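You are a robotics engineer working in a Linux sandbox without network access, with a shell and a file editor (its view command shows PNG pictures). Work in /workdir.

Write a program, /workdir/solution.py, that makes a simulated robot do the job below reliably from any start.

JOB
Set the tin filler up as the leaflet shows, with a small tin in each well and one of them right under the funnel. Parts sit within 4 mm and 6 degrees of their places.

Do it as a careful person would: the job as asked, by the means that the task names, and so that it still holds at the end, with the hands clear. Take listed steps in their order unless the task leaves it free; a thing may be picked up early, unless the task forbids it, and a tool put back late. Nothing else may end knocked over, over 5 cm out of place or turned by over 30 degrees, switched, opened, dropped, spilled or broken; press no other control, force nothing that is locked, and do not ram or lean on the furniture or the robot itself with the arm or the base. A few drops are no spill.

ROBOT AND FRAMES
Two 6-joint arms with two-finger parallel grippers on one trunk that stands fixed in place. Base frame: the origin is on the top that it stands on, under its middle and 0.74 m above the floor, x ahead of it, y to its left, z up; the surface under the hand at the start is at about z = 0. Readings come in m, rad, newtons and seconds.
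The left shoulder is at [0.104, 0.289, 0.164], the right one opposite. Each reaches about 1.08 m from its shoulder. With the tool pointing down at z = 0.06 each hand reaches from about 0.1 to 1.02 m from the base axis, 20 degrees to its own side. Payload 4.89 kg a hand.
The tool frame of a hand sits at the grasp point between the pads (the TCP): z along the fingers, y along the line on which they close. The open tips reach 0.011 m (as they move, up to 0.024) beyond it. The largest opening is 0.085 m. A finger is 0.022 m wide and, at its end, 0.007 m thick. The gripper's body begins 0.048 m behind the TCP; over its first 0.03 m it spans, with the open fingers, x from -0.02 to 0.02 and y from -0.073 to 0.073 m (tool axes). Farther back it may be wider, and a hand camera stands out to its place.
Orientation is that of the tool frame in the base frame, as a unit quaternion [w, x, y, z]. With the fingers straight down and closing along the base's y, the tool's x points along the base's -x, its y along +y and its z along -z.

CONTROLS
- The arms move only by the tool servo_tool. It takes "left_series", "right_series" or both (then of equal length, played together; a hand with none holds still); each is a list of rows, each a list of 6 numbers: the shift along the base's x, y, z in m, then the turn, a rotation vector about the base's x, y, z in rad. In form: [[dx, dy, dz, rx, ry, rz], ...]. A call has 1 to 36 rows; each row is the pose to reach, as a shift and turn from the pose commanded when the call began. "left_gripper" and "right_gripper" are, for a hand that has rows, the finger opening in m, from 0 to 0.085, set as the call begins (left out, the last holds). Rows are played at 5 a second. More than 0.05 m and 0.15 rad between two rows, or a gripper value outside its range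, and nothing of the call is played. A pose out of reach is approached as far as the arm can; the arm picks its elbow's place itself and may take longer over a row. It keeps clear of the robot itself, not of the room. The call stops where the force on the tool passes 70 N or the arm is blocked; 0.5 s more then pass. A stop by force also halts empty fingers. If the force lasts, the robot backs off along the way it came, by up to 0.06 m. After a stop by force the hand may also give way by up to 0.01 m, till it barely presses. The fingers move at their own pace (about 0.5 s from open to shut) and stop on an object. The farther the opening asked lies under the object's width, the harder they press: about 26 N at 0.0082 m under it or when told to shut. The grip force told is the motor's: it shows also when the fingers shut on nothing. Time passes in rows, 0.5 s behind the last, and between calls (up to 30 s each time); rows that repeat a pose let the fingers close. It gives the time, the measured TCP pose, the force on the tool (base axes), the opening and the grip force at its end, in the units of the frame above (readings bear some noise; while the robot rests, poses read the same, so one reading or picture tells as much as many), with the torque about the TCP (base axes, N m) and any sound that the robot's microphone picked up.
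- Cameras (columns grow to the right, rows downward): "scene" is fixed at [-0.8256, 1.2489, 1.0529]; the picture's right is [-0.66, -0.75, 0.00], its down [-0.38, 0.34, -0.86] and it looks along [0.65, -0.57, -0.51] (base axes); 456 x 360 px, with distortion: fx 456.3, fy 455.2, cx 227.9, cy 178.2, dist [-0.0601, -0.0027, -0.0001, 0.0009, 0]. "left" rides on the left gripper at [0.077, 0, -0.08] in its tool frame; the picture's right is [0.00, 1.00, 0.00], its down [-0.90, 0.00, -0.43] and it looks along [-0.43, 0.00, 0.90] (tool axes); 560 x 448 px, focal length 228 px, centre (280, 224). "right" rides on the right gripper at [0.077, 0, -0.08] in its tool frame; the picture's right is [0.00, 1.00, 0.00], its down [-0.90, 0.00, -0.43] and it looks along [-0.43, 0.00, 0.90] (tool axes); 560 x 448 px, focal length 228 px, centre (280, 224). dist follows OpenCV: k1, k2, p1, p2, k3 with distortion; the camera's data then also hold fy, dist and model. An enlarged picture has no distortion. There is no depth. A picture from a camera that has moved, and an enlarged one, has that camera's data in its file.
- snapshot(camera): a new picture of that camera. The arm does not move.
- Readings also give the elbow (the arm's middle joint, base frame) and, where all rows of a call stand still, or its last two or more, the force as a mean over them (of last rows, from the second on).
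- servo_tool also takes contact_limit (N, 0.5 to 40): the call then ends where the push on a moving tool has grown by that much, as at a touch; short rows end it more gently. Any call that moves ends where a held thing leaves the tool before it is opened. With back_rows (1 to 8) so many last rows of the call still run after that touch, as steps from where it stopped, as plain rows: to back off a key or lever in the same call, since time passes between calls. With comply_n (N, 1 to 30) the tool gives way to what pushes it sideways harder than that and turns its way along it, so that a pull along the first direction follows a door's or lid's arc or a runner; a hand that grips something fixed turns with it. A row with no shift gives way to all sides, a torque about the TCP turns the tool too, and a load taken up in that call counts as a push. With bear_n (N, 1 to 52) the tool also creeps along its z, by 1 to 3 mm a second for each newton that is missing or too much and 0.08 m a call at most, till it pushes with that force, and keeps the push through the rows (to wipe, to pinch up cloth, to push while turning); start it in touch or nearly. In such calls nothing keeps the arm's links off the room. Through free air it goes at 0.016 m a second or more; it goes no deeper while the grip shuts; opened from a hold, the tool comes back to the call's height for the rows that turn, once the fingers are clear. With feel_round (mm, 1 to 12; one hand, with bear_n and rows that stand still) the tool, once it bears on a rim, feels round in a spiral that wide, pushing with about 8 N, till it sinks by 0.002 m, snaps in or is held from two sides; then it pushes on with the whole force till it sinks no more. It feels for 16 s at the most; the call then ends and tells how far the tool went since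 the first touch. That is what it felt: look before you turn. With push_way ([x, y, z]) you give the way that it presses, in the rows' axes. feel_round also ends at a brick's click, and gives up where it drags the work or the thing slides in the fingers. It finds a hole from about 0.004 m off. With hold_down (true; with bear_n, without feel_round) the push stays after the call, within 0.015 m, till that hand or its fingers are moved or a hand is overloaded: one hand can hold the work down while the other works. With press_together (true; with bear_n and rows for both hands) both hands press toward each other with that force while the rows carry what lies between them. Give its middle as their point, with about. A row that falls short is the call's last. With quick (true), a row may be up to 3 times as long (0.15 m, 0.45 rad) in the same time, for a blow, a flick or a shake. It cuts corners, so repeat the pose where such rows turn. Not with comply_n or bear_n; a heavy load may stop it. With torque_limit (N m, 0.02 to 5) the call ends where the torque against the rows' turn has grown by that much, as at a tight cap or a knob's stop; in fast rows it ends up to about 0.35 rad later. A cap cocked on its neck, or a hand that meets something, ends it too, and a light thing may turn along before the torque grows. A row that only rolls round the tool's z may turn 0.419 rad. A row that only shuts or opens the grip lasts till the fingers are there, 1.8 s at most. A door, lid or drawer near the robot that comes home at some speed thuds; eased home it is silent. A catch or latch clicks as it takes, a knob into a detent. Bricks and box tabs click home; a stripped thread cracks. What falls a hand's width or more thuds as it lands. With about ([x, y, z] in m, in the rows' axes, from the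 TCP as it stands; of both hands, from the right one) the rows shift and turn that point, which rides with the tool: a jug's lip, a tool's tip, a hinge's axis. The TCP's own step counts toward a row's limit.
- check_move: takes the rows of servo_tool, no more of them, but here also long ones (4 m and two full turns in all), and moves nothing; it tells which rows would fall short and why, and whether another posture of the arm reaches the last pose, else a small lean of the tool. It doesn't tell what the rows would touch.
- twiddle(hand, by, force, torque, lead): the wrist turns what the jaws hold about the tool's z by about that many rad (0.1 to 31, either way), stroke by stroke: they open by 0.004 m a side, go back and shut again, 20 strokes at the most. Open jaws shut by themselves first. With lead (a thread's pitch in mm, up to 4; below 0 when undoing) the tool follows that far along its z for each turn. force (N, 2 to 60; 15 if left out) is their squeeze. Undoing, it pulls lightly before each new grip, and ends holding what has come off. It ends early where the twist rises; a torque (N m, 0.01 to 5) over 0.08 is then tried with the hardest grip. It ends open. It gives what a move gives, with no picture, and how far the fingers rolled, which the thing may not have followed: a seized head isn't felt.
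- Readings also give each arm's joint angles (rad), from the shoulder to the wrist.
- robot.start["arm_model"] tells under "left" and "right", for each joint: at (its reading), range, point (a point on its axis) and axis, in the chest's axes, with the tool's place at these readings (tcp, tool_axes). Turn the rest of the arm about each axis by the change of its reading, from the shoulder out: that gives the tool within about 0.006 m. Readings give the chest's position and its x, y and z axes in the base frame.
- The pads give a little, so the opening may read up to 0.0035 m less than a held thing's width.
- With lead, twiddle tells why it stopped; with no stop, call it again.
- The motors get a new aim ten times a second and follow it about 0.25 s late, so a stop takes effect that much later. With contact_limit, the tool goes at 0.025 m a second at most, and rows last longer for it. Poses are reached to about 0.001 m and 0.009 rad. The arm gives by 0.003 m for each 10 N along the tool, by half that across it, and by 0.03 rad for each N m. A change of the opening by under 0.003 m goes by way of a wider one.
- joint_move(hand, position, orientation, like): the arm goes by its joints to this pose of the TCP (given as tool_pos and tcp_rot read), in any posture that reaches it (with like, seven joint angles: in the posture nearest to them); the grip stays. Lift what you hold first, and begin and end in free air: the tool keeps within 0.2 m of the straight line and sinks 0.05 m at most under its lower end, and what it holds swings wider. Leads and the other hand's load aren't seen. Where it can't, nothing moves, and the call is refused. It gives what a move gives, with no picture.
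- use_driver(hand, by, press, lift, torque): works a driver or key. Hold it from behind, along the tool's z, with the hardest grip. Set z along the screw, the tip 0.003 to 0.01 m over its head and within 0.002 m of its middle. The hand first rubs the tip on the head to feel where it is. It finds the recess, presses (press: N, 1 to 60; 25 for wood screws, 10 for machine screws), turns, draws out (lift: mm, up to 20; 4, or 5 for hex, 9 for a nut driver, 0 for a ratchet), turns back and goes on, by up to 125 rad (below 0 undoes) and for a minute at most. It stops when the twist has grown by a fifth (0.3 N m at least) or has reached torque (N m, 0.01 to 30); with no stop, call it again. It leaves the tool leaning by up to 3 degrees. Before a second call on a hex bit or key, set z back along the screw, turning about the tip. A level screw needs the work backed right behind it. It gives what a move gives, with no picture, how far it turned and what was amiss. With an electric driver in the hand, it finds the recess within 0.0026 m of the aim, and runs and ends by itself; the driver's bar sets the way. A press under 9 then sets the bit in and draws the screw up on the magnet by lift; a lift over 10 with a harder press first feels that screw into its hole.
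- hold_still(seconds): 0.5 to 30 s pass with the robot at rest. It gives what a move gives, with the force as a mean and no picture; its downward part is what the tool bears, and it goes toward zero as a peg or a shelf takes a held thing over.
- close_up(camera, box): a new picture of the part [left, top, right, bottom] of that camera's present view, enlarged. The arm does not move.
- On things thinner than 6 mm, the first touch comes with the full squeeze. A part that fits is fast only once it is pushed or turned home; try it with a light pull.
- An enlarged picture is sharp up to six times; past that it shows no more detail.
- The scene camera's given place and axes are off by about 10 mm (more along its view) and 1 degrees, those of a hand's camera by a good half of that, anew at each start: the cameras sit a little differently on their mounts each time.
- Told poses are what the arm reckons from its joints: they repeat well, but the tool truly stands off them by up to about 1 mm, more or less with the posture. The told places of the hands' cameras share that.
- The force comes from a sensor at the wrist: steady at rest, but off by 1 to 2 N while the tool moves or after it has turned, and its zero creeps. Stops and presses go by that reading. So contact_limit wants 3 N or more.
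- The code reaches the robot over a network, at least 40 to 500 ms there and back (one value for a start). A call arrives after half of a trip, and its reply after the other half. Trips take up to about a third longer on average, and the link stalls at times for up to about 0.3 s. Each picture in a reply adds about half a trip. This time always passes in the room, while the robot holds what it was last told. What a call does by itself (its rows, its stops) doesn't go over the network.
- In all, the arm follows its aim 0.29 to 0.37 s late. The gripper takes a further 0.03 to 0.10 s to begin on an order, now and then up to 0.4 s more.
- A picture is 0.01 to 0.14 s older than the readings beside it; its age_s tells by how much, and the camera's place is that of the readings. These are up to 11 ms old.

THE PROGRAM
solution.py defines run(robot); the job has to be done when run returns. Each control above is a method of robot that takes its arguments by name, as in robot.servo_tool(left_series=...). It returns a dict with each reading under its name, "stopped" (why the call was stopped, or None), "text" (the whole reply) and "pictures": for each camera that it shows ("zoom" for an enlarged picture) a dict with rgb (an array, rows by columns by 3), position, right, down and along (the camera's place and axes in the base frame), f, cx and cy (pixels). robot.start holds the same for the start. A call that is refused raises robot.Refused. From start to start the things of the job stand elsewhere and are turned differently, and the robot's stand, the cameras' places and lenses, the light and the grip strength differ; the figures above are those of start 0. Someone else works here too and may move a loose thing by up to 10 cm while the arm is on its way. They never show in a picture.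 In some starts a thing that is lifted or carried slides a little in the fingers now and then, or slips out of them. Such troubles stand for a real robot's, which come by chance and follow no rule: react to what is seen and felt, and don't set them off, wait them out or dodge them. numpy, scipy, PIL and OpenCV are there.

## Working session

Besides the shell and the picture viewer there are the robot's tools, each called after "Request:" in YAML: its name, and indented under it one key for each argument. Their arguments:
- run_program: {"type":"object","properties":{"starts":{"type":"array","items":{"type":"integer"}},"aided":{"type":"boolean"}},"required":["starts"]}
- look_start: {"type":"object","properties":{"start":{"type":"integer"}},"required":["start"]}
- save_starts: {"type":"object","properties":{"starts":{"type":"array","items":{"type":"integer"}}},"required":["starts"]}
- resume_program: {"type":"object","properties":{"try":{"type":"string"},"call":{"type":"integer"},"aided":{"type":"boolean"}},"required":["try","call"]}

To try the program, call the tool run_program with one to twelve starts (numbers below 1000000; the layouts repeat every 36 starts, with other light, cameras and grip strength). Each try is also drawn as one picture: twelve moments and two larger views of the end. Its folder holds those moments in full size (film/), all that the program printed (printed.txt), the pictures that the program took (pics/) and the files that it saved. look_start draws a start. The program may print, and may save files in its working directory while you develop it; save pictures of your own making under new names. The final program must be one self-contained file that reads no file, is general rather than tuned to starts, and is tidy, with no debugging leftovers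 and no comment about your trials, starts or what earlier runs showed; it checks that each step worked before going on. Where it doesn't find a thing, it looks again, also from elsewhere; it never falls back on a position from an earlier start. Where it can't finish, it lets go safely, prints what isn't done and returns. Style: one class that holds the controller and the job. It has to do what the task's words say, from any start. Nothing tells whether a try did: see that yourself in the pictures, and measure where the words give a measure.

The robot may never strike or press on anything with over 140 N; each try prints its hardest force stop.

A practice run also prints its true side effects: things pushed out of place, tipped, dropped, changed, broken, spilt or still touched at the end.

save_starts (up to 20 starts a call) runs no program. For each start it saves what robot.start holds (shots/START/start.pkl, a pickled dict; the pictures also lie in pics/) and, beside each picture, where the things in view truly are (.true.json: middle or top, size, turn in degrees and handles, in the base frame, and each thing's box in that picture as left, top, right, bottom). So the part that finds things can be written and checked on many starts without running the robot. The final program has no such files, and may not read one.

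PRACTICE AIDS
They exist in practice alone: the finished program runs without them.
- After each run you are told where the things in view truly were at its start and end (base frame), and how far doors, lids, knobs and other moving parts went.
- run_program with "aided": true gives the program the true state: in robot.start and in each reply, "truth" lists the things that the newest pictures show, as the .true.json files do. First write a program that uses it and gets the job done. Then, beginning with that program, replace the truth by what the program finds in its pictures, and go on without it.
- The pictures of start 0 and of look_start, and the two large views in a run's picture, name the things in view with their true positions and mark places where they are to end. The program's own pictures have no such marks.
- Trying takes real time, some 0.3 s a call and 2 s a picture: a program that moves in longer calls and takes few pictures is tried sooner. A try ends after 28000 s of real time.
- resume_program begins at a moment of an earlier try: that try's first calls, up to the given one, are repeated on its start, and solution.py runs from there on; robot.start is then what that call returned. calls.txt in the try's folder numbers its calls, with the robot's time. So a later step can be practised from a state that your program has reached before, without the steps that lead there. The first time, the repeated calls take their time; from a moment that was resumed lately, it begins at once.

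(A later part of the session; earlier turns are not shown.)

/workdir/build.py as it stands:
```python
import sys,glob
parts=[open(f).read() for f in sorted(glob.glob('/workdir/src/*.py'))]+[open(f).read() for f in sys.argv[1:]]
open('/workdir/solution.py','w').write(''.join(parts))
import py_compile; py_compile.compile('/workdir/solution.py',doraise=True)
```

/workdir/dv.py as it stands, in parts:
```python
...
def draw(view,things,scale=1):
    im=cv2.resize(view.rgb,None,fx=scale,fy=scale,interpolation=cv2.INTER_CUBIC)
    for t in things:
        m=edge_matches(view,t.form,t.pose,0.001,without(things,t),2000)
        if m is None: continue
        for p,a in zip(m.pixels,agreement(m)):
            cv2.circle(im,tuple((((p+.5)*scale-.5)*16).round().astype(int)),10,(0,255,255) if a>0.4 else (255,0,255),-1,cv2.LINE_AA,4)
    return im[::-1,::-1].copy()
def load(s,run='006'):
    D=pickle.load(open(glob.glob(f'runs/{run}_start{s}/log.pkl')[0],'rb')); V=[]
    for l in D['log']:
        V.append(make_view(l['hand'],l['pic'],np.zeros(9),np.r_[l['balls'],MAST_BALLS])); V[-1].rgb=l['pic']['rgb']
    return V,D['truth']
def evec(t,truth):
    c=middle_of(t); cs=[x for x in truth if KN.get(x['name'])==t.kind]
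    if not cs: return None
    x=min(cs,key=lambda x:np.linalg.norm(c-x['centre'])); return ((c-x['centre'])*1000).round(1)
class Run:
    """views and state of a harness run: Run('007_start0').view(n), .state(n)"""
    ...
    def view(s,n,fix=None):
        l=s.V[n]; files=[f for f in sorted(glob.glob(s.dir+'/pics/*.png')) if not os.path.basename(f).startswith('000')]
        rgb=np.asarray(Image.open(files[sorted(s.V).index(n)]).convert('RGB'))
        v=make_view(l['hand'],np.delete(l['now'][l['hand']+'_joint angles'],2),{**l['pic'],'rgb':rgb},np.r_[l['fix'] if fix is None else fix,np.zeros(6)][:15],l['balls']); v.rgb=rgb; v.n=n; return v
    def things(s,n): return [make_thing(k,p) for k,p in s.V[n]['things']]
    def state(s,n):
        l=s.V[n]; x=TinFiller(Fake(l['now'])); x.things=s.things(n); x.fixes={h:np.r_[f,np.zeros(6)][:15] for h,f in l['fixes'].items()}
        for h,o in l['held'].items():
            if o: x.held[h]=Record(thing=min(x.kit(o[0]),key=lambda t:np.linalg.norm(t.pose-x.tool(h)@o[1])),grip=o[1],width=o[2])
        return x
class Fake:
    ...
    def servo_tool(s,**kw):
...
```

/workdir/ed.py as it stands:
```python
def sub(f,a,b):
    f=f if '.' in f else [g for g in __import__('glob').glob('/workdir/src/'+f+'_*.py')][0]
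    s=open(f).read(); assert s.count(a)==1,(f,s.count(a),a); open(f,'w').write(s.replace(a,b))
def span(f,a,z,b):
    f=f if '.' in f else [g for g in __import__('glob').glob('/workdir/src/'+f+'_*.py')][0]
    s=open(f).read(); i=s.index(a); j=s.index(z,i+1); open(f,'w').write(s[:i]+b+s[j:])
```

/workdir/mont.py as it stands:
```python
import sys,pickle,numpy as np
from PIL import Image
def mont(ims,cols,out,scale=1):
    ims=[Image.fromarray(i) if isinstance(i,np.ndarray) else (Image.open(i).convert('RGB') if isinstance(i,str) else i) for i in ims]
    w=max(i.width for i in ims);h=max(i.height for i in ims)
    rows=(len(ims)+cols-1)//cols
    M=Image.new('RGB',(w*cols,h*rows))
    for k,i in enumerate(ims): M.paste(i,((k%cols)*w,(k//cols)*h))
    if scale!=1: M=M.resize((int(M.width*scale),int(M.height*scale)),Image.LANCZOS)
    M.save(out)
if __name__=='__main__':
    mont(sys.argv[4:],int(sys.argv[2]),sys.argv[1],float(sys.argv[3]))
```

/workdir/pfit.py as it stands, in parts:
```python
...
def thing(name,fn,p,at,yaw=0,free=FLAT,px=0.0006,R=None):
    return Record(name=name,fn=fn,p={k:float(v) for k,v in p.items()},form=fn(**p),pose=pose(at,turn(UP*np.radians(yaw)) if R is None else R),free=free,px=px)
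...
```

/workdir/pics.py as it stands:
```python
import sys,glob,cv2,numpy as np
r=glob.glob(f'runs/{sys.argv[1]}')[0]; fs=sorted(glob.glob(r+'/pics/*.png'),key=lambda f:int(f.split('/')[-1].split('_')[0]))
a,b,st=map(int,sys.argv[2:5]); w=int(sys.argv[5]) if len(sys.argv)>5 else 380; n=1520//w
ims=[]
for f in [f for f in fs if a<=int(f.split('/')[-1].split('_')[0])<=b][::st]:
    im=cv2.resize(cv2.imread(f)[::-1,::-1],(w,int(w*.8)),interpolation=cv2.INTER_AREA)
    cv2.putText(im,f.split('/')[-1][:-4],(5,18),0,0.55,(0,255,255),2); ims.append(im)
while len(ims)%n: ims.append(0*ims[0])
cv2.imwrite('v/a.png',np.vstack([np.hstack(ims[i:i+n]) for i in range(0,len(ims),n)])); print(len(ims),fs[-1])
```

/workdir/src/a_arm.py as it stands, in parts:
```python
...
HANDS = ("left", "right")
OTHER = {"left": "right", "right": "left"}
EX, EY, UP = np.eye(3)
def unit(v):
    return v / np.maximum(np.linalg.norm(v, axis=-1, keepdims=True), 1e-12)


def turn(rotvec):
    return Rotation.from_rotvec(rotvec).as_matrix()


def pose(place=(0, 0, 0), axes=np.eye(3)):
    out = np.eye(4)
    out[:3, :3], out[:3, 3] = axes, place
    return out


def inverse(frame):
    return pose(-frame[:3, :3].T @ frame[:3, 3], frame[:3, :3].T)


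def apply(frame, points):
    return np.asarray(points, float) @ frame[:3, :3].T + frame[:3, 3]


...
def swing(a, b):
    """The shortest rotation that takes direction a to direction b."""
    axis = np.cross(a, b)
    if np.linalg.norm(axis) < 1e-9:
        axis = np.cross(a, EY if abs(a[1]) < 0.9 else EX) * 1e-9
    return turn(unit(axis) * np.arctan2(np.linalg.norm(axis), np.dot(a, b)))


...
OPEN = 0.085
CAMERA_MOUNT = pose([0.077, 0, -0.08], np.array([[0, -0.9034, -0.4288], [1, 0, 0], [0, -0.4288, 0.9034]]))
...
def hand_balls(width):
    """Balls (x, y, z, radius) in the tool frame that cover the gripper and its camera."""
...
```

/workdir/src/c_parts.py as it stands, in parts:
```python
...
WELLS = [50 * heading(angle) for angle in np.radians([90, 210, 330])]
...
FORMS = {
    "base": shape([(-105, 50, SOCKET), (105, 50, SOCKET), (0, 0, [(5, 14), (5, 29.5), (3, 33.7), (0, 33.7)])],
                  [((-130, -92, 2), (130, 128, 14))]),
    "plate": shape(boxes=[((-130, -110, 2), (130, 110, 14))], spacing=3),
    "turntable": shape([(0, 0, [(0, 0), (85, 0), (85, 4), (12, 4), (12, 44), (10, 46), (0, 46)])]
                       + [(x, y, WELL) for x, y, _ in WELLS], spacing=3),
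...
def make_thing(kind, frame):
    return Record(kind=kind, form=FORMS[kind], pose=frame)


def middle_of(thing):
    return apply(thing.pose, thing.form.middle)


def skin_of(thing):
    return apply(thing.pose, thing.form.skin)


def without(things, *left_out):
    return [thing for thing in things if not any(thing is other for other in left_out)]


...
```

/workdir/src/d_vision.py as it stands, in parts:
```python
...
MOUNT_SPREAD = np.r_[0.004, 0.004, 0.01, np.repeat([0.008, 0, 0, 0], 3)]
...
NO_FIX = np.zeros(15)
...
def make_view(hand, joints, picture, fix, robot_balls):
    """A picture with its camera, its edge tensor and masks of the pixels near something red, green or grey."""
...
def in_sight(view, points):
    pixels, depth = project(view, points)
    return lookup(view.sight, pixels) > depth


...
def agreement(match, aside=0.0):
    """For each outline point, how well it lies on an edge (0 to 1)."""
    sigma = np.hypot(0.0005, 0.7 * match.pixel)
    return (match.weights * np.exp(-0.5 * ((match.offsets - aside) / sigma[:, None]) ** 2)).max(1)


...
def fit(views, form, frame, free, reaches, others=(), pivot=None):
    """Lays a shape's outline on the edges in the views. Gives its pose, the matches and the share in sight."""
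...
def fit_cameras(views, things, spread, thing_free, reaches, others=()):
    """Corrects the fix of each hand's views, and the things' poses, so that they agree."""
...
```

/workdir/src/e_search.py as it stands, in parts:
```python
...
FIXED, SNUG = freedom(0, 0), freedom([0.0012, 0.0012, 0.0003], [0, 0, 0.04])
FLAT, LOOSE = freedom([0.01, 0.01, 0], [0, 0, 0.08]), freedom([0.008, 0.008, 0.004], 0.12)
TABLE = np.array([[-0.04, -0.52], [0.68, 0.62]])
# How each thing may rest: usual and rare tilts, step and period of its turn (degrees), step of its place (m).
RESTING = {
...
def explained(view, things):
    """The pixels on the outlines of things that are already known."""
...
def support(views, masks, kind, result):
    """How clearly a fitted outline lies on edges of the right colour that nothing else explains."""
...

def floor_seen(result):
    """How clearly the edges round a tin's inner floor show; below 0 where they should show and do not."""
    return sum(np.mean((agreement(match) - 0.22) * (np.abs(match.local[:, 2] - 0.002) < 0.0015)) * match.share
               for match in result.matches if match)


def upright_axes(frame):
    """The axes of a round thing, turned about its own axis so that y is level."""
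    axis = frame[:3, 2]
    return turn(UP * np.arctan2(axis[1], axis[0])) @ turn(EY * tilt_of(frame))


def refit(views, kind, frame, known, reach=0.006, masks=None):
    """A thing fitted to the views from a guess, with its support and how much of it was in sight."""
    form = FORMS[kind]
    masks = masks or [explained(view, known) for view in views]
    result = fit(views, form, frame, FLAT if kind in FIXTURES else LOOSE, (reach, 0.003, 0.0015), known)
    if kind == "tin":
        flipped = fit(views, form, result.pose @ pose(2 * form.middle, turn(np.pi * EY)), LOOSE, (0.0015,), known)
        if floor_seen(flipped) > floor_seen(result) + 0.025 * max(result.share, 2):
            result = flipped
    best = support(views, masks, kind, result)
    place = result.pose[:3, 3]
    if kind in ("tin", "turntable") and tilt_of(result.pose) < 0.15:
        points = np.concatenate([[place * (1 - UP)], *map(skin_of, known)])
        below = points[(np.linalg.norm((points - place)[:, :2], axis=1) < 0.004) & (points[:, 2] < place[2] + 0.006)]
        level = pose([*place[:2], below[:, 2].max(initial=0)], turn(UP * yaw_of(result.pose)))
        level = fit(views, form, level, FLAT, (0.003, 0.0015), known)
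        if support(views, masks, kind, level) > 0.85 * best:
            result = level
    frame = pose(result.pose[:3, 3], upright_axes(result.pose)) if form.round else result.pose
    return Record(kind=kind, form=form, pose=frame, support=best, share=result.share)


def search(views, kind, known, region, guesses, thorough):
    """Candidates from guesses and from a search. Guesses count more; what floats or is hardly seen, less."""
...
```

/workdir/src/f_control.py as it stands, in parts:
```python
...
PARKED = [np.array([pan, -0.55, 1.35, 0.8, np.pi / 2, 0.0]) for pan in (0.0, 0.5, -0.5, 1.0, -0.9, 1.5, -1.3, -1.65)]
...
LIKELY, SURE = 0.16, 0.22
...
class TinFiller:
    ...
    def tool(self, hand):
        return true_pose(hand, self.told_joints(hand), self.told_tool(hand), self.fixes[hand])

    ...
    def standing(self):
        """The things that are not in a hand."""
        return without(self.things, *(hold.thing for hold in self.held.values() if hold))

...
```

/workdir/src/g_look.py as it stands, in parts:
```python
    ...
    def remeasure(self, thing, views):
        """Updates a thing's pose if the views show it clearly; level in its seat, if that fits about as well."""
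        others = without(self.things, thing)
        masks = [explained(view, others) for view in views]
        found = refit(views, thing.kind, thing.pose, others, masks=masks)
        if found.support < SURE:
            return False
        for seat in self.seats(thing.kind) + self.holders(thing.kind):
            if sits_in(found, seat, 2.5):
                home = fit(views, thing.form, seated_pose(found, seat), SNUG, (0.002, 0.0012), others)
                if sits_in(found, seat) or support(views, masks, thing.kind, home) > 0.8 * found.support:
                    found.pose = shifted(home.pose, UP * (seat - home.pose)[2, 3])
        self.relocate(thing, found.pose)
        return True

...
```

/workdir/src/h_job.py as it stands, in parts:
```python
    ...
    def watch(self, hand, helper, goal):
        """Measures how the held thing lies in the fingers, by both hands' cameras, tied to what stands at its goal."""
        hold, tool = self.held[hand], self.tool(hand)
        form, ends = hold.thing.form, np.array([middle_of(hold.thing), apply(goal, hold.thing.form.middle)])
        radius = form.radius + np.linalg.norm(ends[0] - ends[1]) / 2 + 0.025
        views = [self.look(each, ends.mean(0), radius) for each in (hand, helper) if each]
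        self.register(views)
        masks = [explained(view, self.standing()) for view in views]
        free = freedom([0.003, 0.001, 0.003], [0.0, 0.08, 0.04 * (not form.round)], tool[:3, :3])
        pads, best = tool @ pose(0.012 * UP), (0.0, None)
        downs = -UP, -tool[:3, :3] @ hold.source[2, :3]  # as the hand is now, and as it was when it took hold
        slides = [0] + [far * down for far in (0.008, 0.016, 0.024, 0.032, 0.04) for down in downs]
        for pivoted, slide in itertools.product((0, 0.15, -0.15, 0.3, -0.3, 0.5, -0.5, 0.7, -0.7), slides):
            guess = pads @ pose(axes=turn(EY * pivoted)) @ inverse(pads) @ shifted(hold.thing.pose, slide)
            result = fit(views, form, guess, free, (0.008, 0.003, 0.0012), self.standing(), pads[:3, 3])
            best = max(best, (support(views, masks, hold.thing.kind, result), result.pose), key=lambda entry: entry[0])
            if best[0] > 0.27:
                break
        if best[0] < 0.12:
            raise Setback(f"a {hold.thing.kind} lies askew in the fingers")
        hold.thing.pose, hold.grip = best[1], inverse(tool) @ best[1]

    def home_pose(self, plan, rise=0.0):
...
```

```bash
cd /workdir && cat > t40.py <<'EOF'
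from dv import *
import json,re
def rawview(r,n,things):
    f=glob.glob(f'runs/{r}/pics/{n:03d}_*.png')[0]; j=json.load(open(f[:-3]+'json')); rgb=np.asarray(Image.open(f).convert('RGB'))
    told=pose(j['position'],np.column_stack([j['right'],j['down'],j['along']])); tool=told@inverse(CAMERA_MOUNT); b=hand_balls(OPEN)
    v=make_view('left',PARKED[0],{**j,'rgb':rgb},NO_FIX,np.c_[apply(tool,b[:,:3]),b[:,3]]); v.rgb=rgb; v.n=n
    fit_cameras([v],things,MOUNT_SPREAD,FIXED,(0.02,0.012,0.008,0.005,0.003,0.002,0.0015)); return v
def scene239():
    B=pose([0.4,-0.01,0],turn(UP*np.radians(-91)))@pose([0,-0.018,0]); TT=B@pose([0,0,0.014])
    return [make_thing('base',B),make_thing('turntable',TT),make_thing('post',B@pose([-0.105,0.05,0.014]))]+[make_thing('tin',TT@pose((w+4*UP)/1000)) for w in WELLS]
if __name__=='__main__':
    th=scene239(); print([int(f.split('/')[-1].split('_')[0]) for f in sorted(glob.glob('runs/027_start239/pics/[34]*.png'))])
    V=[rawview('027_start239',n,th) for n in map(int,sys.argv[1:])]
    F=sorted(search(V,'post',th,np.array([[0.25,-0.25],[0.6,0.1]]),[],True),key=lambda t:-t.support)
    for t in F[:6]: print(round(t.support,3),middle_of(t),t.pose[:3,2])
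    cv2.imwrite('v/a.png',np.hstack([draw(v,th+F[:1]) for v in V[-2:]])[...,::-1])
EOF
python3 t40.py 321 330
```

```text
[301, 303, 305, 312, 314, 316, 318, 321, 323, 324, 326, 328, 330, 332, 336, 339, 341, 348, 349, 351, 352, 357, 358, 360, 361, 367, 368, 370, 371, 376, 377, 379, 380, 395, 398, 400, 402, 404, 408, 410, 412, 414, 416, 417, 418, 419, 421, 423, 425, 428, 431, 433, 435, 442, 443, 445, 446, 449, 450, 456, 457, 459, 461, 463, 465, 467, 469, 472, 474, 481, 482, 484, 485, 490, 491, 494, 495]
0.3 [ 0.4321 -0.0783  0.037 ] [-0.0148 -0.9496  0.313 ]
0.284 [ 0.5107 -0.2088  0.0255] [ 0.5396  0.7601 -0.362 ]
0.283 [ 0.5191 -0.2479  0.02  ] [ 0.2051 -0.9686 -0.1407]
0.273 [ 0.5141 -0.2017  0.0234] [-0.2461  0.9542  0.1703]
0.27 [ 0.5183 -0.2138  0.0204] [ 0.2807 -0.9401 -0.1934]
0.268 [ 0.4856 -0.2071  0.0423] [ 0.0019 -1.      0.004 ]
```

View /workdir/v/a.png

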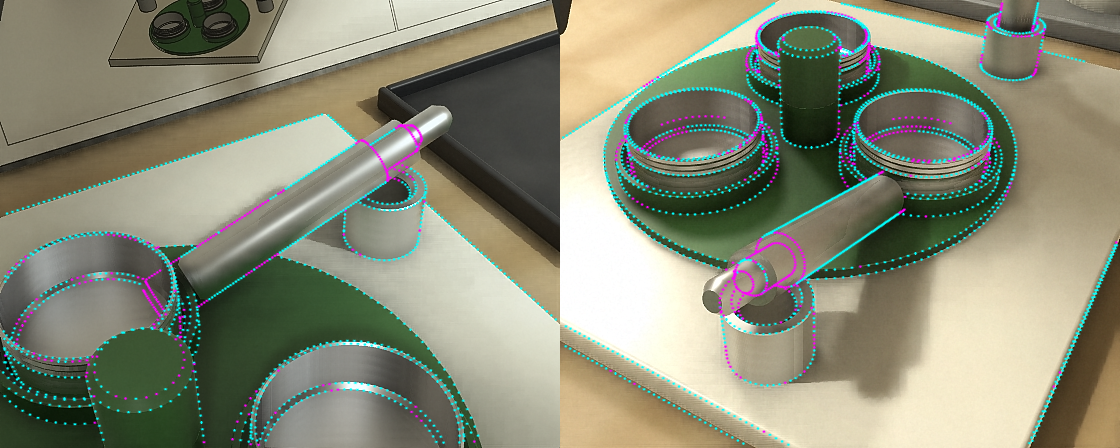

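```bash
cd /workdir && cat > t41.py <<'EOF'
from t40 import *
form=FORMS['post']; FL=pose(2*form.middle,turn(np.pi*EY))
def scan(V,frame,oth):
    masks=[explained(v,oth) for v in V]; f=refit(V,'post',frame,oth,masks=masks); out=[]
    for way in (f.pose,f.pose@FL):
        sl=np.arange(-0.03,0.031,0.0015); s=[support(V,masks,'post',fit(V,form,way@pose(UP*d),FIXED,(),oth)) for d in sl]
        r=fit(V,form,way@pose(UP*sl[np.argmax(s)]),LOOSE,(0.003,0.0015),oth); out.append((sl[np.argmax(s)]*1000,max(s),support(V,masks,'post',r),r.pose))
    return f,out
if sys.argv[1]=='a':
    th=scene239(); T=pose([0.4321,-0.0783,0.037],swing(UP,unit(np.array([-0.0148,-0.9496,0.313]))))@pose(-form.middle)
    for ns in ([321,323],[330,332],[400,402],[404,408],[410,412],[425,428],[324,326,328],[416,421,423]):
        V=[rawview('027_start239',n,th) for n in ns]
        for G in (T,T@FL):
            t=time.time(); f,o=scan(V,G,th); print(ns,f'{f.support:.2f}',*[f'| {a:5.1f} {b:.2f} {c:.2f} y{apply(P,form.middle)[1]*1000:.0f} {P[1,2]:+.1f}' for a,b,c,P in o],f'{time.time()-t:.1f}s')
else:
    for d in sorted(glob.glob('runs/02[1-3]*/log.pkl')+glob.glob('runs/010_start3/log.pkl')):
        R=Run(d.split('/')[1]); L=[]
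        for m in re.finditer(r'refit post \[([0-9, ]+)\] sup 0.([2-9])',open(R.dir+'/trace.txt').read()):
            ns=eval('['+m[1]+']'); V=[R.view(n) for n in ns]; th=R.things(ns[-1])
            for p in [t for t in th if t.kind=='post']:
                if sum(in_sight(v,skin_of(p)).mean() for v in V)<1: continue
                f,o=scan(V,p.pose,without(th,p))
                if f.support>SURE: L.append((f.support,f.share,o[0][0],o[0][1],o[1][1],o[0][2],o[1][2],ns[-1]))
        if not L: continue
        L=np.array(L); k=np.argmin(L[:,5]-L[:,6]); print(R.dir[-12:],len(L),'slide max',np.abs(L[:,2]).max().round(1),'scan margin min/med',np.min(L[:,3]-L[:,4]).round(3),np.median(L[:,3]-L[:,4]).round(3),'fit margin',np.min(L[:,5]-L[:,6]).round(3),L[k,[0,1,7]].round(2),flush=True)
EOF
export OMP_NUM_THREADS=1 OPENBLAS_NUM_THREADS=1; timeout 500 python3 t41.py b > v/c0.txt 2>&1 & python3 t41.py a; wait; cat v/c0.txt
```

```text
[321, 323] 0.31 |  13.5 0.43 0.47 y-91 -1.0 |   4.5 0.38 0.37 y-76 +1.0 0.8s
[321, 323] 0.39 |   0.0 0.39 0.38 y-74 +0.9 |  16.5 0.43 0.46 y-91 -1.0 0.8s
[330, 332] 0.35 |  12.0 0.49 0.51 y-91 -1.0 |   4.5 0.43 0.43 y-76 +1.0 0.8s
[330, 332] 0.42 |   0.0 0.42 0.43 y-76 +1.0 |  16.5 0.48 0.51 y-91 -1.0 0.8s
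[400, 402] 0.23 |  13.5 0.38 0.39 y-88 -1.0 |   1.5 0.31 0.31 y-72 +1.0 0.7s
[400, 402] 0.31 |   0.0 0.31 0.31 y-72 +1.0 |  15.0 0.38 0.39 y-88 -1.0 0.6s
[404, 408] 0.27 |  15.0 0.43 0.48 y-87 -1.0 |   0.0 0.34 0.35 y-72 +1.0 1.1s
[404, 408] 0.35 |   0.0 0.35 0.34 y-72 +1.0 |  16.5 0.43 0.48 y-87 -1.0 1.2s
[410, 412] 0.24 |  13.5 0.39 0.39 y-87 -1.0 |   1.5 0.33 0.34 y-72 +1.0 0.5s
[410, 412] 0.34 |   0.0 0.34 0.34 y-72 +1.0 |  15.0 0.39 0.39 y-87 -1.0 0.5s
[425, 428] 0.28 |  13.5 0.43 0.44 y-88 -1.0 |   3.0 0.33 0.34 y-72 +1.0 0.8s
[425, 428] 0.34 |   0.0 0.34 0.34 y-73 +1.0 |  15.0 0.43 0.44 y-88 -1.0 0.8s
[324, 326, 328] 0.28 |   9.0 0.40 0.41 y-91 -1.0 |   7.5 0.32 0.33 y-76 +1.0 1.0s
[324, 326, 328] 0.32 |   0.0 0.32 0.32 y-76 +1.0 |  15.0 0.40 0.41 y-91 -1.0 1.0s
[416, 421, 423] 0.25 |  13.5 0.36 0.37 y-88 -1.0 |   1.5 0.31 0.31 y-73 +1.0 1.0s
[416, 421, 423] 0.31 |   0.0 0.31 0.31 y-73 +1.0 |  15.0 0.36 0.37 y-88 -1.0 1.1s
s/010_start3 43 slide max 3.0 scan margin min/med -0.042 0.021 fit margin -0.047 [  0.36   1.47 366.  ]
/021_start38 9 slide max 0.0 scan margin min/med 0.038 0.048 fit margin 0.023 [  0.41   1.66 231.  ]
/021_start47 12 slide max 0.0 scan margin min/med 0.001 0.05 fit margin -0.019 [  0.27   0.96 232.  ]
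/021_start60 13 slide max 0.0 scan margin min/med 0.041 0.055 fit margin 0.034 [  0.44   2.46 411.  ]
/021_start72 9 slide max 0.0 scan margin min/med 0.015 0.077 fit margin 0.008 [  0.4    2.47 232.  ]
/021_start88 11 slide max 0.0 scan margin min/med 0.023 0.067 fit margin 0.013 [  0.36   2.2  268.  ]
022_start103 9 slide max 0.0 scan margin min/med 0.029 0.044 fit margin 0.024 [  0.37   1.58 201.  ]
022_start106 9 slide max 0.0 scan margin min/med 0.011 0.053 fit margin 0.008 [  0.32   2.43 262.  ]
022_start107 9 slide max 0.0 scan margin min/med 0.048 0.059 fit margin 0.034 [  0.37   1.6  296.  ]
022_start108 9 slide max 0.0 scan margin min/med 0.052 0.057 fit margin 0.043 [  0.46   1.65 257.  ]
022_start109 13 slide max 0.0 scan margin min/med -0.009 0.046 fit margin -0.009 [  0.31   1.61 225.  ]
022_start114 9 slide max 0.0 scan margin min/med 0.037 0.054 fit margin 0.018 [  0.45   1.61 274.  ]
022_start118 11 slide max 0.0 scan margin min/med 0.045 0.079 fit margin 0.027 [  0.34   2.2  293.  ]
023_start110 9 slide max 0.0 scan margin min/med 0.036 0.05 fit margin 0.026 [  0.31   2.34 265.  ]
023_start117 9 slide max 0.0 scan margin min/med 0.026 0.057 fit margin 0.026 [  0.29   2.08 234.  ]
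023_start121 9 slide max 0.0 scan margin min/med 0.028 0.037 fit margin 0.019 [  0.4    2.37 233.  ]
023_start124 13 slide max 0.0 scan margin min/med 0.015 0.062 fit margin 0.01 [  0.39   2.44 304.  ]
023_start129 9 slide max 0.0 scan margin min/med 0.038 0.068 fit margin 0.026 [  0.43   2.45 233.  ]
023_start132 9 slide max 0.0 scan margin min/med 0.039 0.052 fit margin 0.034 [  0.4    2.44 292.  ]
023_start141 21 slide max 0.0 scan margin min/med 0.009 0.038 fit margin 0.005 [  0.35   2.46 303.  ]
```

```bash
cd /workdir && cat > t42.py <<'EOF'
from t40 import *
form=FORMS['post']; FL=pose(2*form.middle,turn(np.pi*EY))
def ev(r,c): return sum(np.mean(agreement(m)-c)*m.share for m in r.matches if m)
def scan(V,frame,oth):
    masks=[explained(v,oth) for v in V]; f=refit(V,'post',frame,oth,masks=masks); out=[]
    for way in (f.pose,f.pose@FL):
        rs=[fit(V,form,way@pose(UP*d),FIXED,(),oth) for d in np.arange(-0.021,0.022,0.0015)]
        out.append([max(support(V,masks,'post',r) for r in rs)]+[max(ev(r,c) for r in rs)/max(f.share,2) for c in (0.2,0.3,0.4)])
    return f,np.subtract(*out)
np.set_printoptions(precision=3)
if sys.argv[1]=='a':
    th=scene239(); T=pose([0.4321,-0.0783,0.037],swing(UP,unit(np.array([-0.0148,-0.9496,0.313]))))@pose(-form.middle)
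    for ns in ([321,323],[330,332],[400,402],[410,412],[416,421,423]):
        V=[rawview('027_start239',n,th) for n in ns]; f,o=scan(V,T@FL,th); print('lying',ns,f'{f.support:.2f}',o)
    for ns in ([449,450],[456,457],[459,461,463],[465,467]):
        V=[rawview('027_start239',n,th) for n in ns]; f,o=scan(V,th[0].pose@pose([0.105,0.05,0.014]),th); print('upside down',ns,f'{f.support:.2f} {f.share:.2f}',o)
else:
    L=[]
    for d in sorted(glob.glob('runs/02[1-3]*/log.pkl')+glob.glob('runs/010_start3/log.pkl')):
        R=Run(d.split('/')[1])
        for m in set(re.findall(r'refit post \[([0-9, ]+)\] sup 0.[2-9]',open(R.dir+'/trace.txt').read())):
            ns=eval('['+m+']'); V=[R.view(n) for n in ns]; th=R.things(ns[-1])
            for p in [t for t in th if t.kind=='post']:
                if sum(in_sight(v,skin_of(p)).mean() for v in V)<1: continue
                f,o=scan(V,p.pose,without(th,p))
                if f.support>SURE: L.append(o)
    print(len(L)); print(np.percentile(L,[0,1,5,50],axis=0))
EOF
export OMP_NUM_THREADS=1 OPENBLAS_NUM_THREADS=1; timeout 500 python3 t42.py b > v/c0.txt 2>&1 & python3 t42.py a; wait; cat v/c0.txt
```

```text
lying [321, 323] 0.39 [-0.046 -0.089 -0.083 -0.078]
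lying [330, 332] 0.42 [-0.057 -0.074 -0.069 -0.064]
lying [400, 402] 0.31 [-0.068 -0.108 -0.106 -0.105]
lying [410, 412] 0.34 [-0.047 -0.072 -0.068 -0.065]
lying [416, 421, 423] 0.31 [-0.053 -0.092 -0.098 -0.104]
upside down [449, 450] 0.16 1.48 [-0.056 -0.028 -0.035 -0.051]
upside down [456, 457] 0.28 1.57 [-0.107 -0.065 -0.083 -0.096]
upside down [459, 461, 463] 0.31 2.29 [-0.109 -0.089 -0.098 -0.106]
upside down [465, 467] 0.00 0.00 [0. 0. 0. 0.]
185
[[-0.042 -0.024 -0.036 -0.054]
 [-0.038 -0.018 -0.03  -0.04 ]
 [-0.029 -0.003 -0.013 -0.021]
 [ 0.058  0.085  0.073  0.06 ]]
```

```bash
cd /workdir && cat > e3.py <<'EOF'
from ed import *
span('e','def floor_seen(result):','def upright_axes','''def edges_seen(result, low=-np.inf, high=np.inf):
    """How clearly a shape's edges between two heights show; below 0 where they should show and do not."""
    return sum(np.mean((agreement(match) - 0.22) * (low < match.local[:, 2]) * (match.local[:, 2] < high)) * match.share
               for match in result.matches if match)


def end_for_end(form, frame):
    return frame @ pose(2 * form.middle, turn(np.pi * EY))


def fit_ends(views, form, frames, known):
    """Slides a slender shape along its axis from each pose. Gives the pose that fits best; upright ones count more."""
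    results = [fit(views, form, frame @ pose(UP * slide), FIXED, (), known)
               for frame in frames for slide in sorted(np.linspace(-0.03, 0.03, 41), key=abs)]
    bonus = 0.02 * max(results[0].share, 2)
    return max(results, key=lambda result: edges_seen(result) + bonus * result.pose[2, 2]).pose


''')
sub('e','''        flipped = fit(views, form, result.pose @ pose(2 * form.middle, turn(np.pi * EY)), LOOSE, (0.0015,), known)
        if floor_seen(flipped) > floor_seen(result) + 0.025 * max(result.share, 2):
''','''        flipped = fit(views, form, end_for_end(form, result.pose), LOOSE, (0.0015,), known)
        if edges_seen(flipped, *TIN_FLOOR) > edges_seen(result, *TIN_FLOOR) + 0.025 * max(result.share, 2):
''')
sub('e','''# How each thing may rest''','''TIN_FLOOR = 0.0005, 0.0035  # the heights of the edges that show only through a tin's open end
# How each thing may rest''')
sub('g','''        found = refit(views, thing.kind, thing.pose, others, masks=masks)
''','''        found = refit(views, thing.kind, thing.pose, others, masks=masks)
        if thing.kind == "post":
            frame = fit_ends(views, thing.form, [found.pose, end_for_end(thing.form, found.pose)], others)
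            found = refit(views, thing.kind, frame, others, 0.002, masks)
''')
EOF
python3 e3.py; cat > t43.py <<'EOF'
from dv import *
import re
form=FORMS['post']; L=[]
for d in sorted(glob.glob('runs/02[0-3]*/log.pkl')+glob.glob('runs/01[6-9]*/log.pkl'))[int(sys.argv[1])::2]:
    R=Run(d.split('/')[1])
    for m in sorted(set(re.findall(r' fit post \[([0-9]+, [0-9]+)\]',open(R.dir+'/trace.txt').read()))):
        ns=eval('['+m+']'); x=R.state(ns[0]); h=[h for h in HANDS if x.held[h]][0]; V=[R.view(n) for n in ns]; it=iter(V); x.look=lambda *a:next(it)
        hold=x.held[h]; hold.source=x.tool(h); tr=R.V[ns[0]]['truth']+R.V[ns[1]]['truth']; e0=evec(hold.thing,tr)
        try: x.watch(h,OTHER[h],hold.thing.pose)
        except Setback as e: print(R.dir,ns,e); continue
        e1=evec(hold.thing,tr); e2=evec(make_thing('post',fit_ends(V,form,[hold.thing.pose],x.standing())),tr); L.append((e1[2],e2[2]))
        if max(abs(e0[2]),abs(e1[2]),abs(e2[2]))>2.5: print(R.dir[-12:],ns,e0,e1,e2,flush=True)
print(len(L),np.percentile(np.abs(L),[50,90,99],axis=0).T)
EOF
export OMP_NUM_THREADS=1 OPENBLAS_NUM_THREADS=1; timeout 550 python3 t43.py 0 > v/c0.txt 2>&1 & timeout 550 python3 t43.py 1 | tail -14; wait; tail -14 v/c0.txt; python3 pics.py 027_start241 95 235 7 300
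```

```text
/016_start27 [203, 204] [-0.5  0.1  2.7] [-0.5 -0.5  0.4] [-0.5 -0.5  0.4]
/017_start69 [536, 537] [ 2.4  2.4 -0. ] [ 1.3  3.1 -4.5] [ 1.3  3.1 -4.5]
/017_start69 [540, 541] [ 0.9  3.5 -4.1] [ 0.9  3.8 -3.4] [ 0.9  3.8 -3.4]
/017_start69 [612, 613] [-0.7 -1.7 -2.9] [ 0.5  1.  -9.9] [ 0.4  1.2 -0.9]
87 [[0.4   0.98  5.256]
 [0.4   0.9   3.554]]
76 [[0.3 0.6 0.9]
 [0.3 0.6 0.9]]
10 runs/027_start241/pics/416_zoom.png
```

```bash
cd /workdir && cat > e4.py <<'EOF'
from ed import *
sub('h','''        hold.thing.pose, hold.grip = best[1], inverse(tool) @ best[1]
''','''        hold.thing.pose = fit_ends(views, form, [best[1]], self.standing()) if hold.thing.kind == "post" else best[1]
        hold.grip = inverse(tool) @ hold.thing.pose
''')
EOF
python3 e4.py; ls runs/027_start241/pics/*.png | sed 's/.*\///; s/_.*//' | sort -n | awk '$1>85 && $1<270' | tr '\n' ' '; python3 pics.py 027_start241 100 235 3 250
```

```text
088 089 091 092 099 100 103 105 108 110 112 119 120 122 123 130 131 134 136 140 142 144 151 152 154 155 160 161 167 168 173 174 188 190 192 194 197 201 203 206 212 213 216 217 223 224 226 228 232 234 236 243 244 246 247 253 254 256 259 261 263 265 18 runs/027_start241/pics/416_zoom.png
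```

View /workdir/v/a.png

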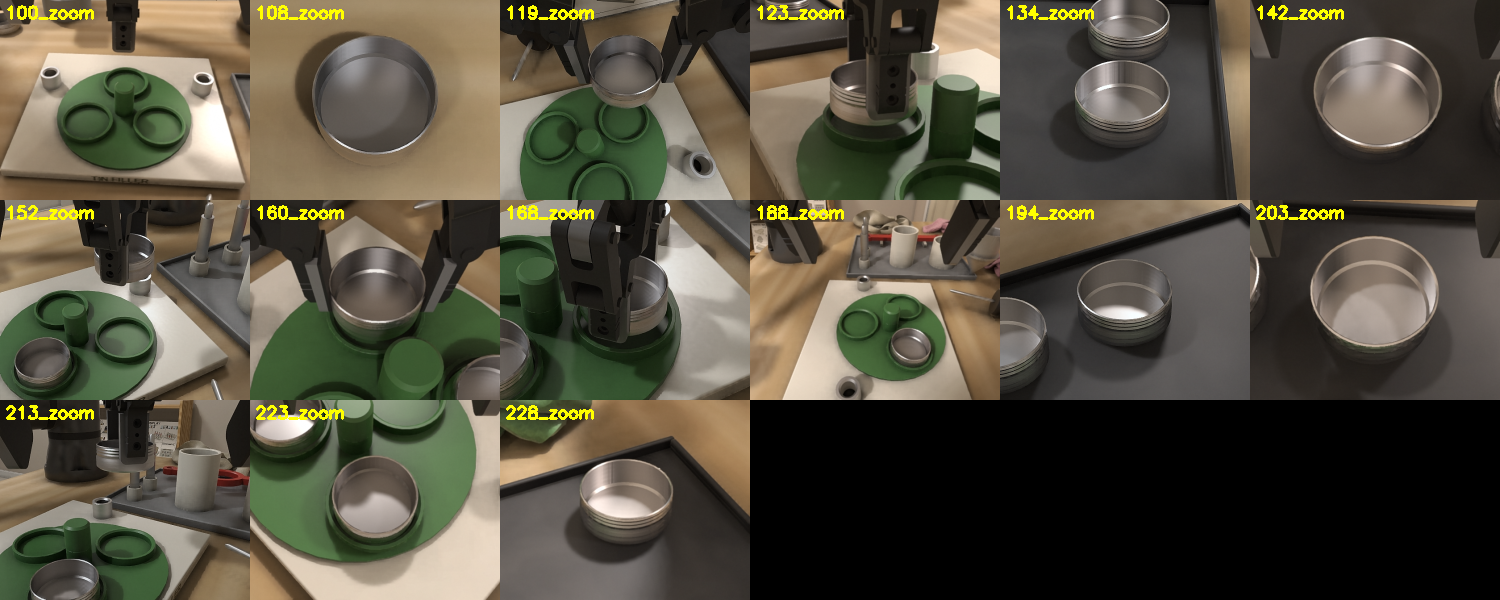

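```bash
cd /workdir && grep -c fit_ends src/*.py | grep -v ':0'; python3 pics.py 027_start241 154 174 1 380; sed -n '150,182p' runs/027_start241/calls.txt | tr '\n' ';'
```

```text
src/e_search.py:1
src/g_look.py:1
src/h_job.py:1
8 runs/027_start241/pics/416_zoom.png
150 311.9 s close_up;151 312.1 s close_up;152 313.4 s servo_tool;153 314.7 s servo_tool;154 316.0 s servo_tool;155 317.1 s servo_tool;156 320.8 s servo_tool;157 326.5 s servo_tool;158 330.6 s servo_tool;159 332.1 s servo_tool;160 334.6 s servo_tool;161 338.3 s servo_tool;162 342.4 s servo_tool;163 342.4 s close_up;164 346.9 s servo_tool;165 347.0 s close_up;166 350.4 s servo_tool;167 350.4 s close_up;168 355.5 s servo_tool;169 355.6 s close_up;170 359.8 s servo_tool;171 359.9 s close_up;172 366.8 s servo_tool;173 372.1 s servo_tool;174 374.0 s servo_tool;175 374.1 s close_up;176 377.9 s servo_tool;177 378.0 s close_up;178 380.4 s servo_tool;179 380.4 s close_up;180 381.5 s servo_tool;181 383.6 s servo_tool;182 387.7 s servo_tool;
```

View /workdir/v/a.png

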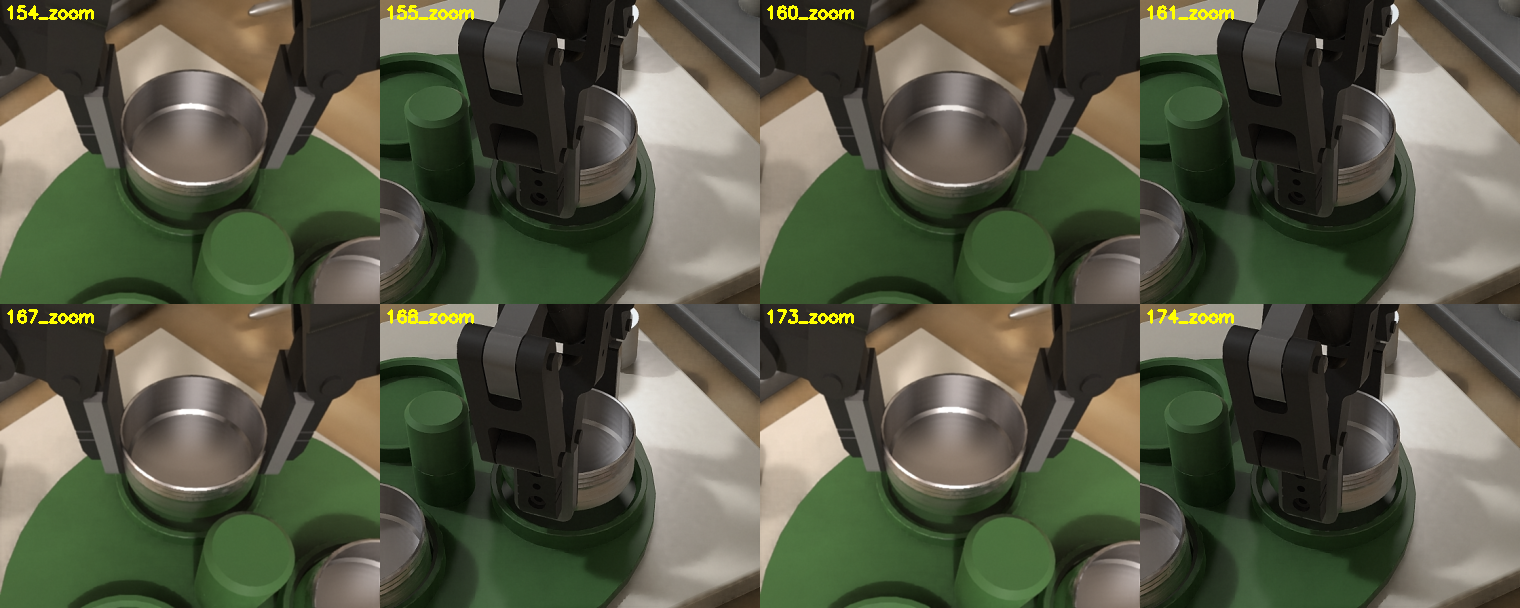

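```bash
cd /workdir && sed -n '120,150p' runs/027_start241/calls.txt | sed 's/ s servo_tool/m/; s/ s close_up/p/' | tr '\n' ';'; cat > solution.py <<'EOF'
import numpy as np
def run(robot):
    o=robot.hold_still(seconds=0.5); h=min(('left','right'),key=lambda h:o[h+'_width']); g='left' if h=='right' else 'right'
    def show(o): print(h,o[h+'_tool_pos'],o[h+'_wrist_force'],o[h+'_wrist_torque'],o[h+'_width'],(o['stopped'] or '')[:60])
    show(o)
    for dz,lim in ((0.003,10),(0.013,5),(0.006,14)):
        o=robot.servo_tool(**{h+'_series':[[0,0,-dz*k/3,0,0,0] for k in (1,2,3)]},contact_limit=lim); show(o)
    robot.close_up(camera=g,box=[200,160,360,288]); robot.close_up(camera=h,box=[140,150,420,374])
EOF
```

```text
120 273.6m;121 273.6p;122 276.0m;123 276.1p;124 277.1m;125 278.6m;126 282.8m;127 286.9m;128 291.5m;129 291.6p;130 291.8p;131 296.1m;132 296.2p;133 296.3p;134 297.6m;135 298.9m;136 300.1m;137 301.5m;138 301.5p;139 301.7p;140 303.0m;141 304.4m;142 305.6m;143 306.7m;144 306.8p;145 306.9p;146 308.2m;147 309.5m;148 310.8m;149 311.9m;150 311.9p;
```

Request:
resume_program:
  try: "027_start241"
  call: 132

```text
start 241: the program ran to its end; ended at 302 s after 6 calls; force stops 0; side effects: filler table is still touched; filler tin2 is still touched; picture: runs/028_start241/film.png
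truly, at the start (base frame, m): filler base middle [0.289, 0.117, 0.018], turned 87.0 degrees; turntable middle [0.415, -0.237, 0.028], turned -84.0 degrees; small tin middle [0.275, -0.217, 0.015], turned -94.0 degrees; small tin middle [0.27, -0.289, 0.015], turned -94.0 degrees; filler post middle [0.263, 0.383, 0.056], turned -92.0 degrees; filler post middle [0.261, 0.323, 0.056], turned -92.0 degrees; funnel bridge middle [0.376, 0.464, 0.023], turned -2.0 degrees; dropping funnel middle [0.51, 0.28, 0.058], turned -10.0 degrees; plunger middle [0.478, 0.172, 0.029], turned 65.0 degrees; filler leaflet middle [0.64, -0.105, 0.133], turned -90.0 degrees; pink sock middle [0.615, 0.308, 0.016], its own corners (two of the hem, then the upper outer ends) [[0.684, 0.298, 0.01], [0.577, 0.288, 0.049], [0.658, 0.307, 0.002], [0.659, 0.252, 0.009]], the middle of its top edge [0.611, 0.352, 0.001], 40% lying open; pink sock middle [0.547, 0.601, 0.011], its own corners (two of the hem, then the upper outer ends) [[0.469, 0.563, 0.003], [0.573, 0.598, 0.019], [0.566, 0.584, 0.002], [0.55, 0.603, 0.001]], the middle of its top edge [0.549, 0.682, 0.005], 45% lying open; grey parts tray middle [0.373, 0.394, 0.045], turned -92.0 degrees; black parts tray middle [0.366, -0.223, 0.006], turned -94.0 degrees
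truly, at the end (base frame, m): filler base middle [0.289, 0.117, 0.018], turned 87.0 degrees; turntable middle [0.307, 0.116, 0.037], turned -33.0 degrees; small tin middle [0.329, 0.071, 0.028], turned 99.0 degrees; small tin middle [0.335, 0.158, 0.033], turned -48.0 degrees; filler post middle [0.263, 0.383, 0.056], turned -92.0 degrees; filler post middle [0.261, 0.323, 0.056], turned -92.0 degrees; funnel bridge middle [0.376, 0.464, 0.023], turned -2.0 degrees; dropping funnel middle [0.51, 0.28, 0.058], turned -10.0 degrees; plunger middle [0.478, 0.172, 0.029], turned 65.0 degrees; grey parts tray middle [0.373, 0.394, 0.045], turned -92.0 degrees; filler leaflet middle [0.64, -0.105, 0.133], turned -90.0 degrees; pink sock middle [0.615, 0.308, 0.016], its own corners (two of the hem, then the upper outer ends) [[0.684, 0.298, 0.01], [0.577, 0.288, 0.049], [0.658, 0.307, 0.002], [0.659, 0.252, 0.009]], the middle of its top edge [0.611, 0.352, 0.001], 40% lying open; black parts tray middle [0.366, -0.223, 0.006], turned -94.0 degrees; cream muslin middle [0.33, 0.604, 0.017], its own corners [[0.439, 0.57, 0.001], [0.339, 0.588, 0.001], [0.252, 0.687, 0.002], [0.359, 0.556, 0.051]], 24% lying open
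left [0.3355, 0.1584, 0.0566] [-0.1, -0.1, 0.0] [0.02, -0.01, 0.01] 0.0509 
left [0.3357, 0.1585, 0.0533] [-0.1, -0.3, -0.1] [0.04, -0.02, -0.01] 0.0509 
left [0.3359, 0.1584, 0.0474] [0.2, 0.1, 0.7] [-0.05, -0.02, 0.0] 0.0509 stopped in row 3 (left hand): the force on the tool changed 
left [0.336, 0.1582, 0.0473] [-0.2, -0.3, 0.9] [0.02, -0.06, 0.01] 0.0509 stopped in row 3 (left hand): the force on the tool changed
```

```bash
cd /workdir && python3 build.py dev_tail.py && cat > t44.py <<'EOF'
from dv import *
import json
for n in (112,134,136,144,194,197,206,236):
    j=json.load(open(f'runs/027_start241/pics/{n}_zoom.json')); T=pose(j['position'],np.column_stack([j['right'],j['down'],j['along']]))
    print(n,T[:3,3],(T@inverse(CAMERA_MOUNT))[:3,3])
EOF
python3 t44.py; sed -n '405,430p' runs/027_start239/calls.txt | sed 's/ s servo_tool/m/; s/ s close_up/p/' | tr '\n' ';'; ls runs/027_start239/pics/*.png | sed 's/.*\///; s/_.*//' | sort -n | awk '$1>0 && $1<=463' | wc -l; grep -n -E 'close_up|snapshot' runs/027_start239/calls.txt | awk 'NR>=186 && NR<=200 {printf "%d=%s ", NR, $1}'
```

```text
112 [-0.0071 -0.1105  0.1093] [ 0.0703 -0.1104  0.0297]
134 [0.2743 0.0365 0.2411] [ 0.2737 -0.0657  0.1978]
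136 [ 0.157  -0.2176  0.2126] [ 0.2409 -0.2179  0.1399]
144 [ 0.1989 -0.2151  0.1152] [ 0.2759 -0.2154  0.0352]
194 [ 0.4947 -0.3436  0.24  ] [ 0.4061 -0.2921  0.1973]
197 [ 0.2161 -0.3168  0.2129] [ 0.258  -0.244   0.1402]
206 [ 0.3522 -0.2144  0.1148] [ 0.2751 -0.2146  0.0349]
236 [ 0.1945 -0.2872  0.115 ] [ 0.2712 -0.2874  0.0347]
405 911.5p;406 919.4m;407 919.4p;408 919.6p;409 927.4m;410 929.3m;411 931.3m;412 933.9m;413 937.5m;414 937.5p;415 937.7p;416 941.7m;417 941.8p;418 946.3m;419 946.4p;420 951.0m;421 951.1p;422 956.9m;423 956.9p;424 961.0m;425 961.1p;426 965.7m;427 965.8p;428 969.5m;429 969.6p;430 972.1m;182
186=429:429 187=431:431 188=438:438 189=439:439 190=441:441 191=442:442 192=447:447 193=448:448 194=451:451 195=452:452 196=457:457 197=458:458 198=461:461 199=462:462 200=464:464 
```

Request:
resume_program:
  try: "027_start239"
  call: 276
  aided: true

```text
start 239: the program ran to its end; ended at 2018 s after 536 calls; force stops 0; side effects: none; picture: runs/029_start239/film.png
truly, at the start (base frame, m): filler base middle [0.4, -0.01, 0.018], turned -91.0 degrees; turntable middle [0.415, -0.295, 0.028], turned -65.0 degrees; small tin middle [0.174, -0.182, 0.01], turned 133.0 degrees; small tin middle [0.273, -0.295, 0.015], turned -90.0 degrees; small tin middle [0.161, -0.338, 0.01], turned -157.0 degrees; filler post middle [0.255, 0.27, 0.056], turned -90.0 degrees; filler post middle [0.255, 0.21, 0.056], turned -90.0 degrees; funnel bridge middle [0.365, 0.355, 0.023], turned 0.0 degrees; dropping funnel middle [0.496, 0.179, 0.058], turned 78.0 degrees; filler leaflet middle [0.649, -0.217, 0.133], turned -90.0 degrees; pink sock middle [0.615, 0.208, 0.016], its own corners (two of the hem, then the upper outer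 ends) [[0.684, 0.198, 0.01], [0.577, 0.188, 0.049], [0.658, 0.207, 0.002], [0.659, 0.152, 0.009]], the middle of its top edge [0.611, 0.252, 0.001], 40% lying open; black parts tray middle [0.365, -0.295, 0.006], turned -90.0 degrees; grey parts tray middle [0.365, 0.285, 0.045], turned -90.0 degrees; green face cloth middle [0.329, -0.525, 0.031], its own corners [[0.356, -0.48, 0.003], [0.256, -0.492, 0.003], [0.268, -0.575, 0.003], [0.434, -0.518, 0.005]], 18% lying open
truly, at the end (base frame, m): filler base middle [0.4, -0.01, 0.018], turned -91.0 degrees; turntable middle [0.382, -0.01, 0.037], turned 29.0 degrees; small tin middle [0.356, -0.053, 0.028], turned 162.0 degrees; small tin middle [0.432, -0.011, 0.028], turned -76.0 degrees; small tin middle [0.359, 0.034, 0.028], turned -98.0 degrees; filler post middle [0.43, -0.115, 0.065], turned 43.0 degrees; filler post middle [0.434, 0.095, 0.065], turned -111.0 degrees; funnel bridge middle [0.432, -0.01, 0.104], turned -91.0 degrees; dropping funnel middle [0.432, -0.01, 0.105], turned 52.0 degrees; plunger middle [0.432, -0.01, 0.132], turned 110.0 degrees
truly, parts that move: door lever turns from 0 (shut) to 40 (open) degrees: -0 at the start, -0 to -0 on the way, -0 at the end
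Setback: no grip takes a tin to its place
Setback: no grip takes a tin to its place
Setback: no grip takes a tin to its place
Setback: no grip takes a tin to its place
Setback: no grip takes a tin to its place
Setback: no grip takes a tin to its place
Setback: no grip takes a tin to its place
Setback: no grip takes a tin to its place
Setback: no grip takes a tin to its place
Setback: no grip takes a tin to its place
Setback: a tin is not where it was
Setback: no grip takes a tin to its place
Setback: no grip takes a tin to its place
Setback: no grip takes a tin to its place
Setback: no grip takes a tin to its place
Setback: no grip takes a tin to its place
Setback: no grip takes a tin to its place
Setback: no grip takes a tin to its place
Setback: a tin is not where it was
The tin filler is set up.
calls 536 pics 293 t 2018 cpu 805
```

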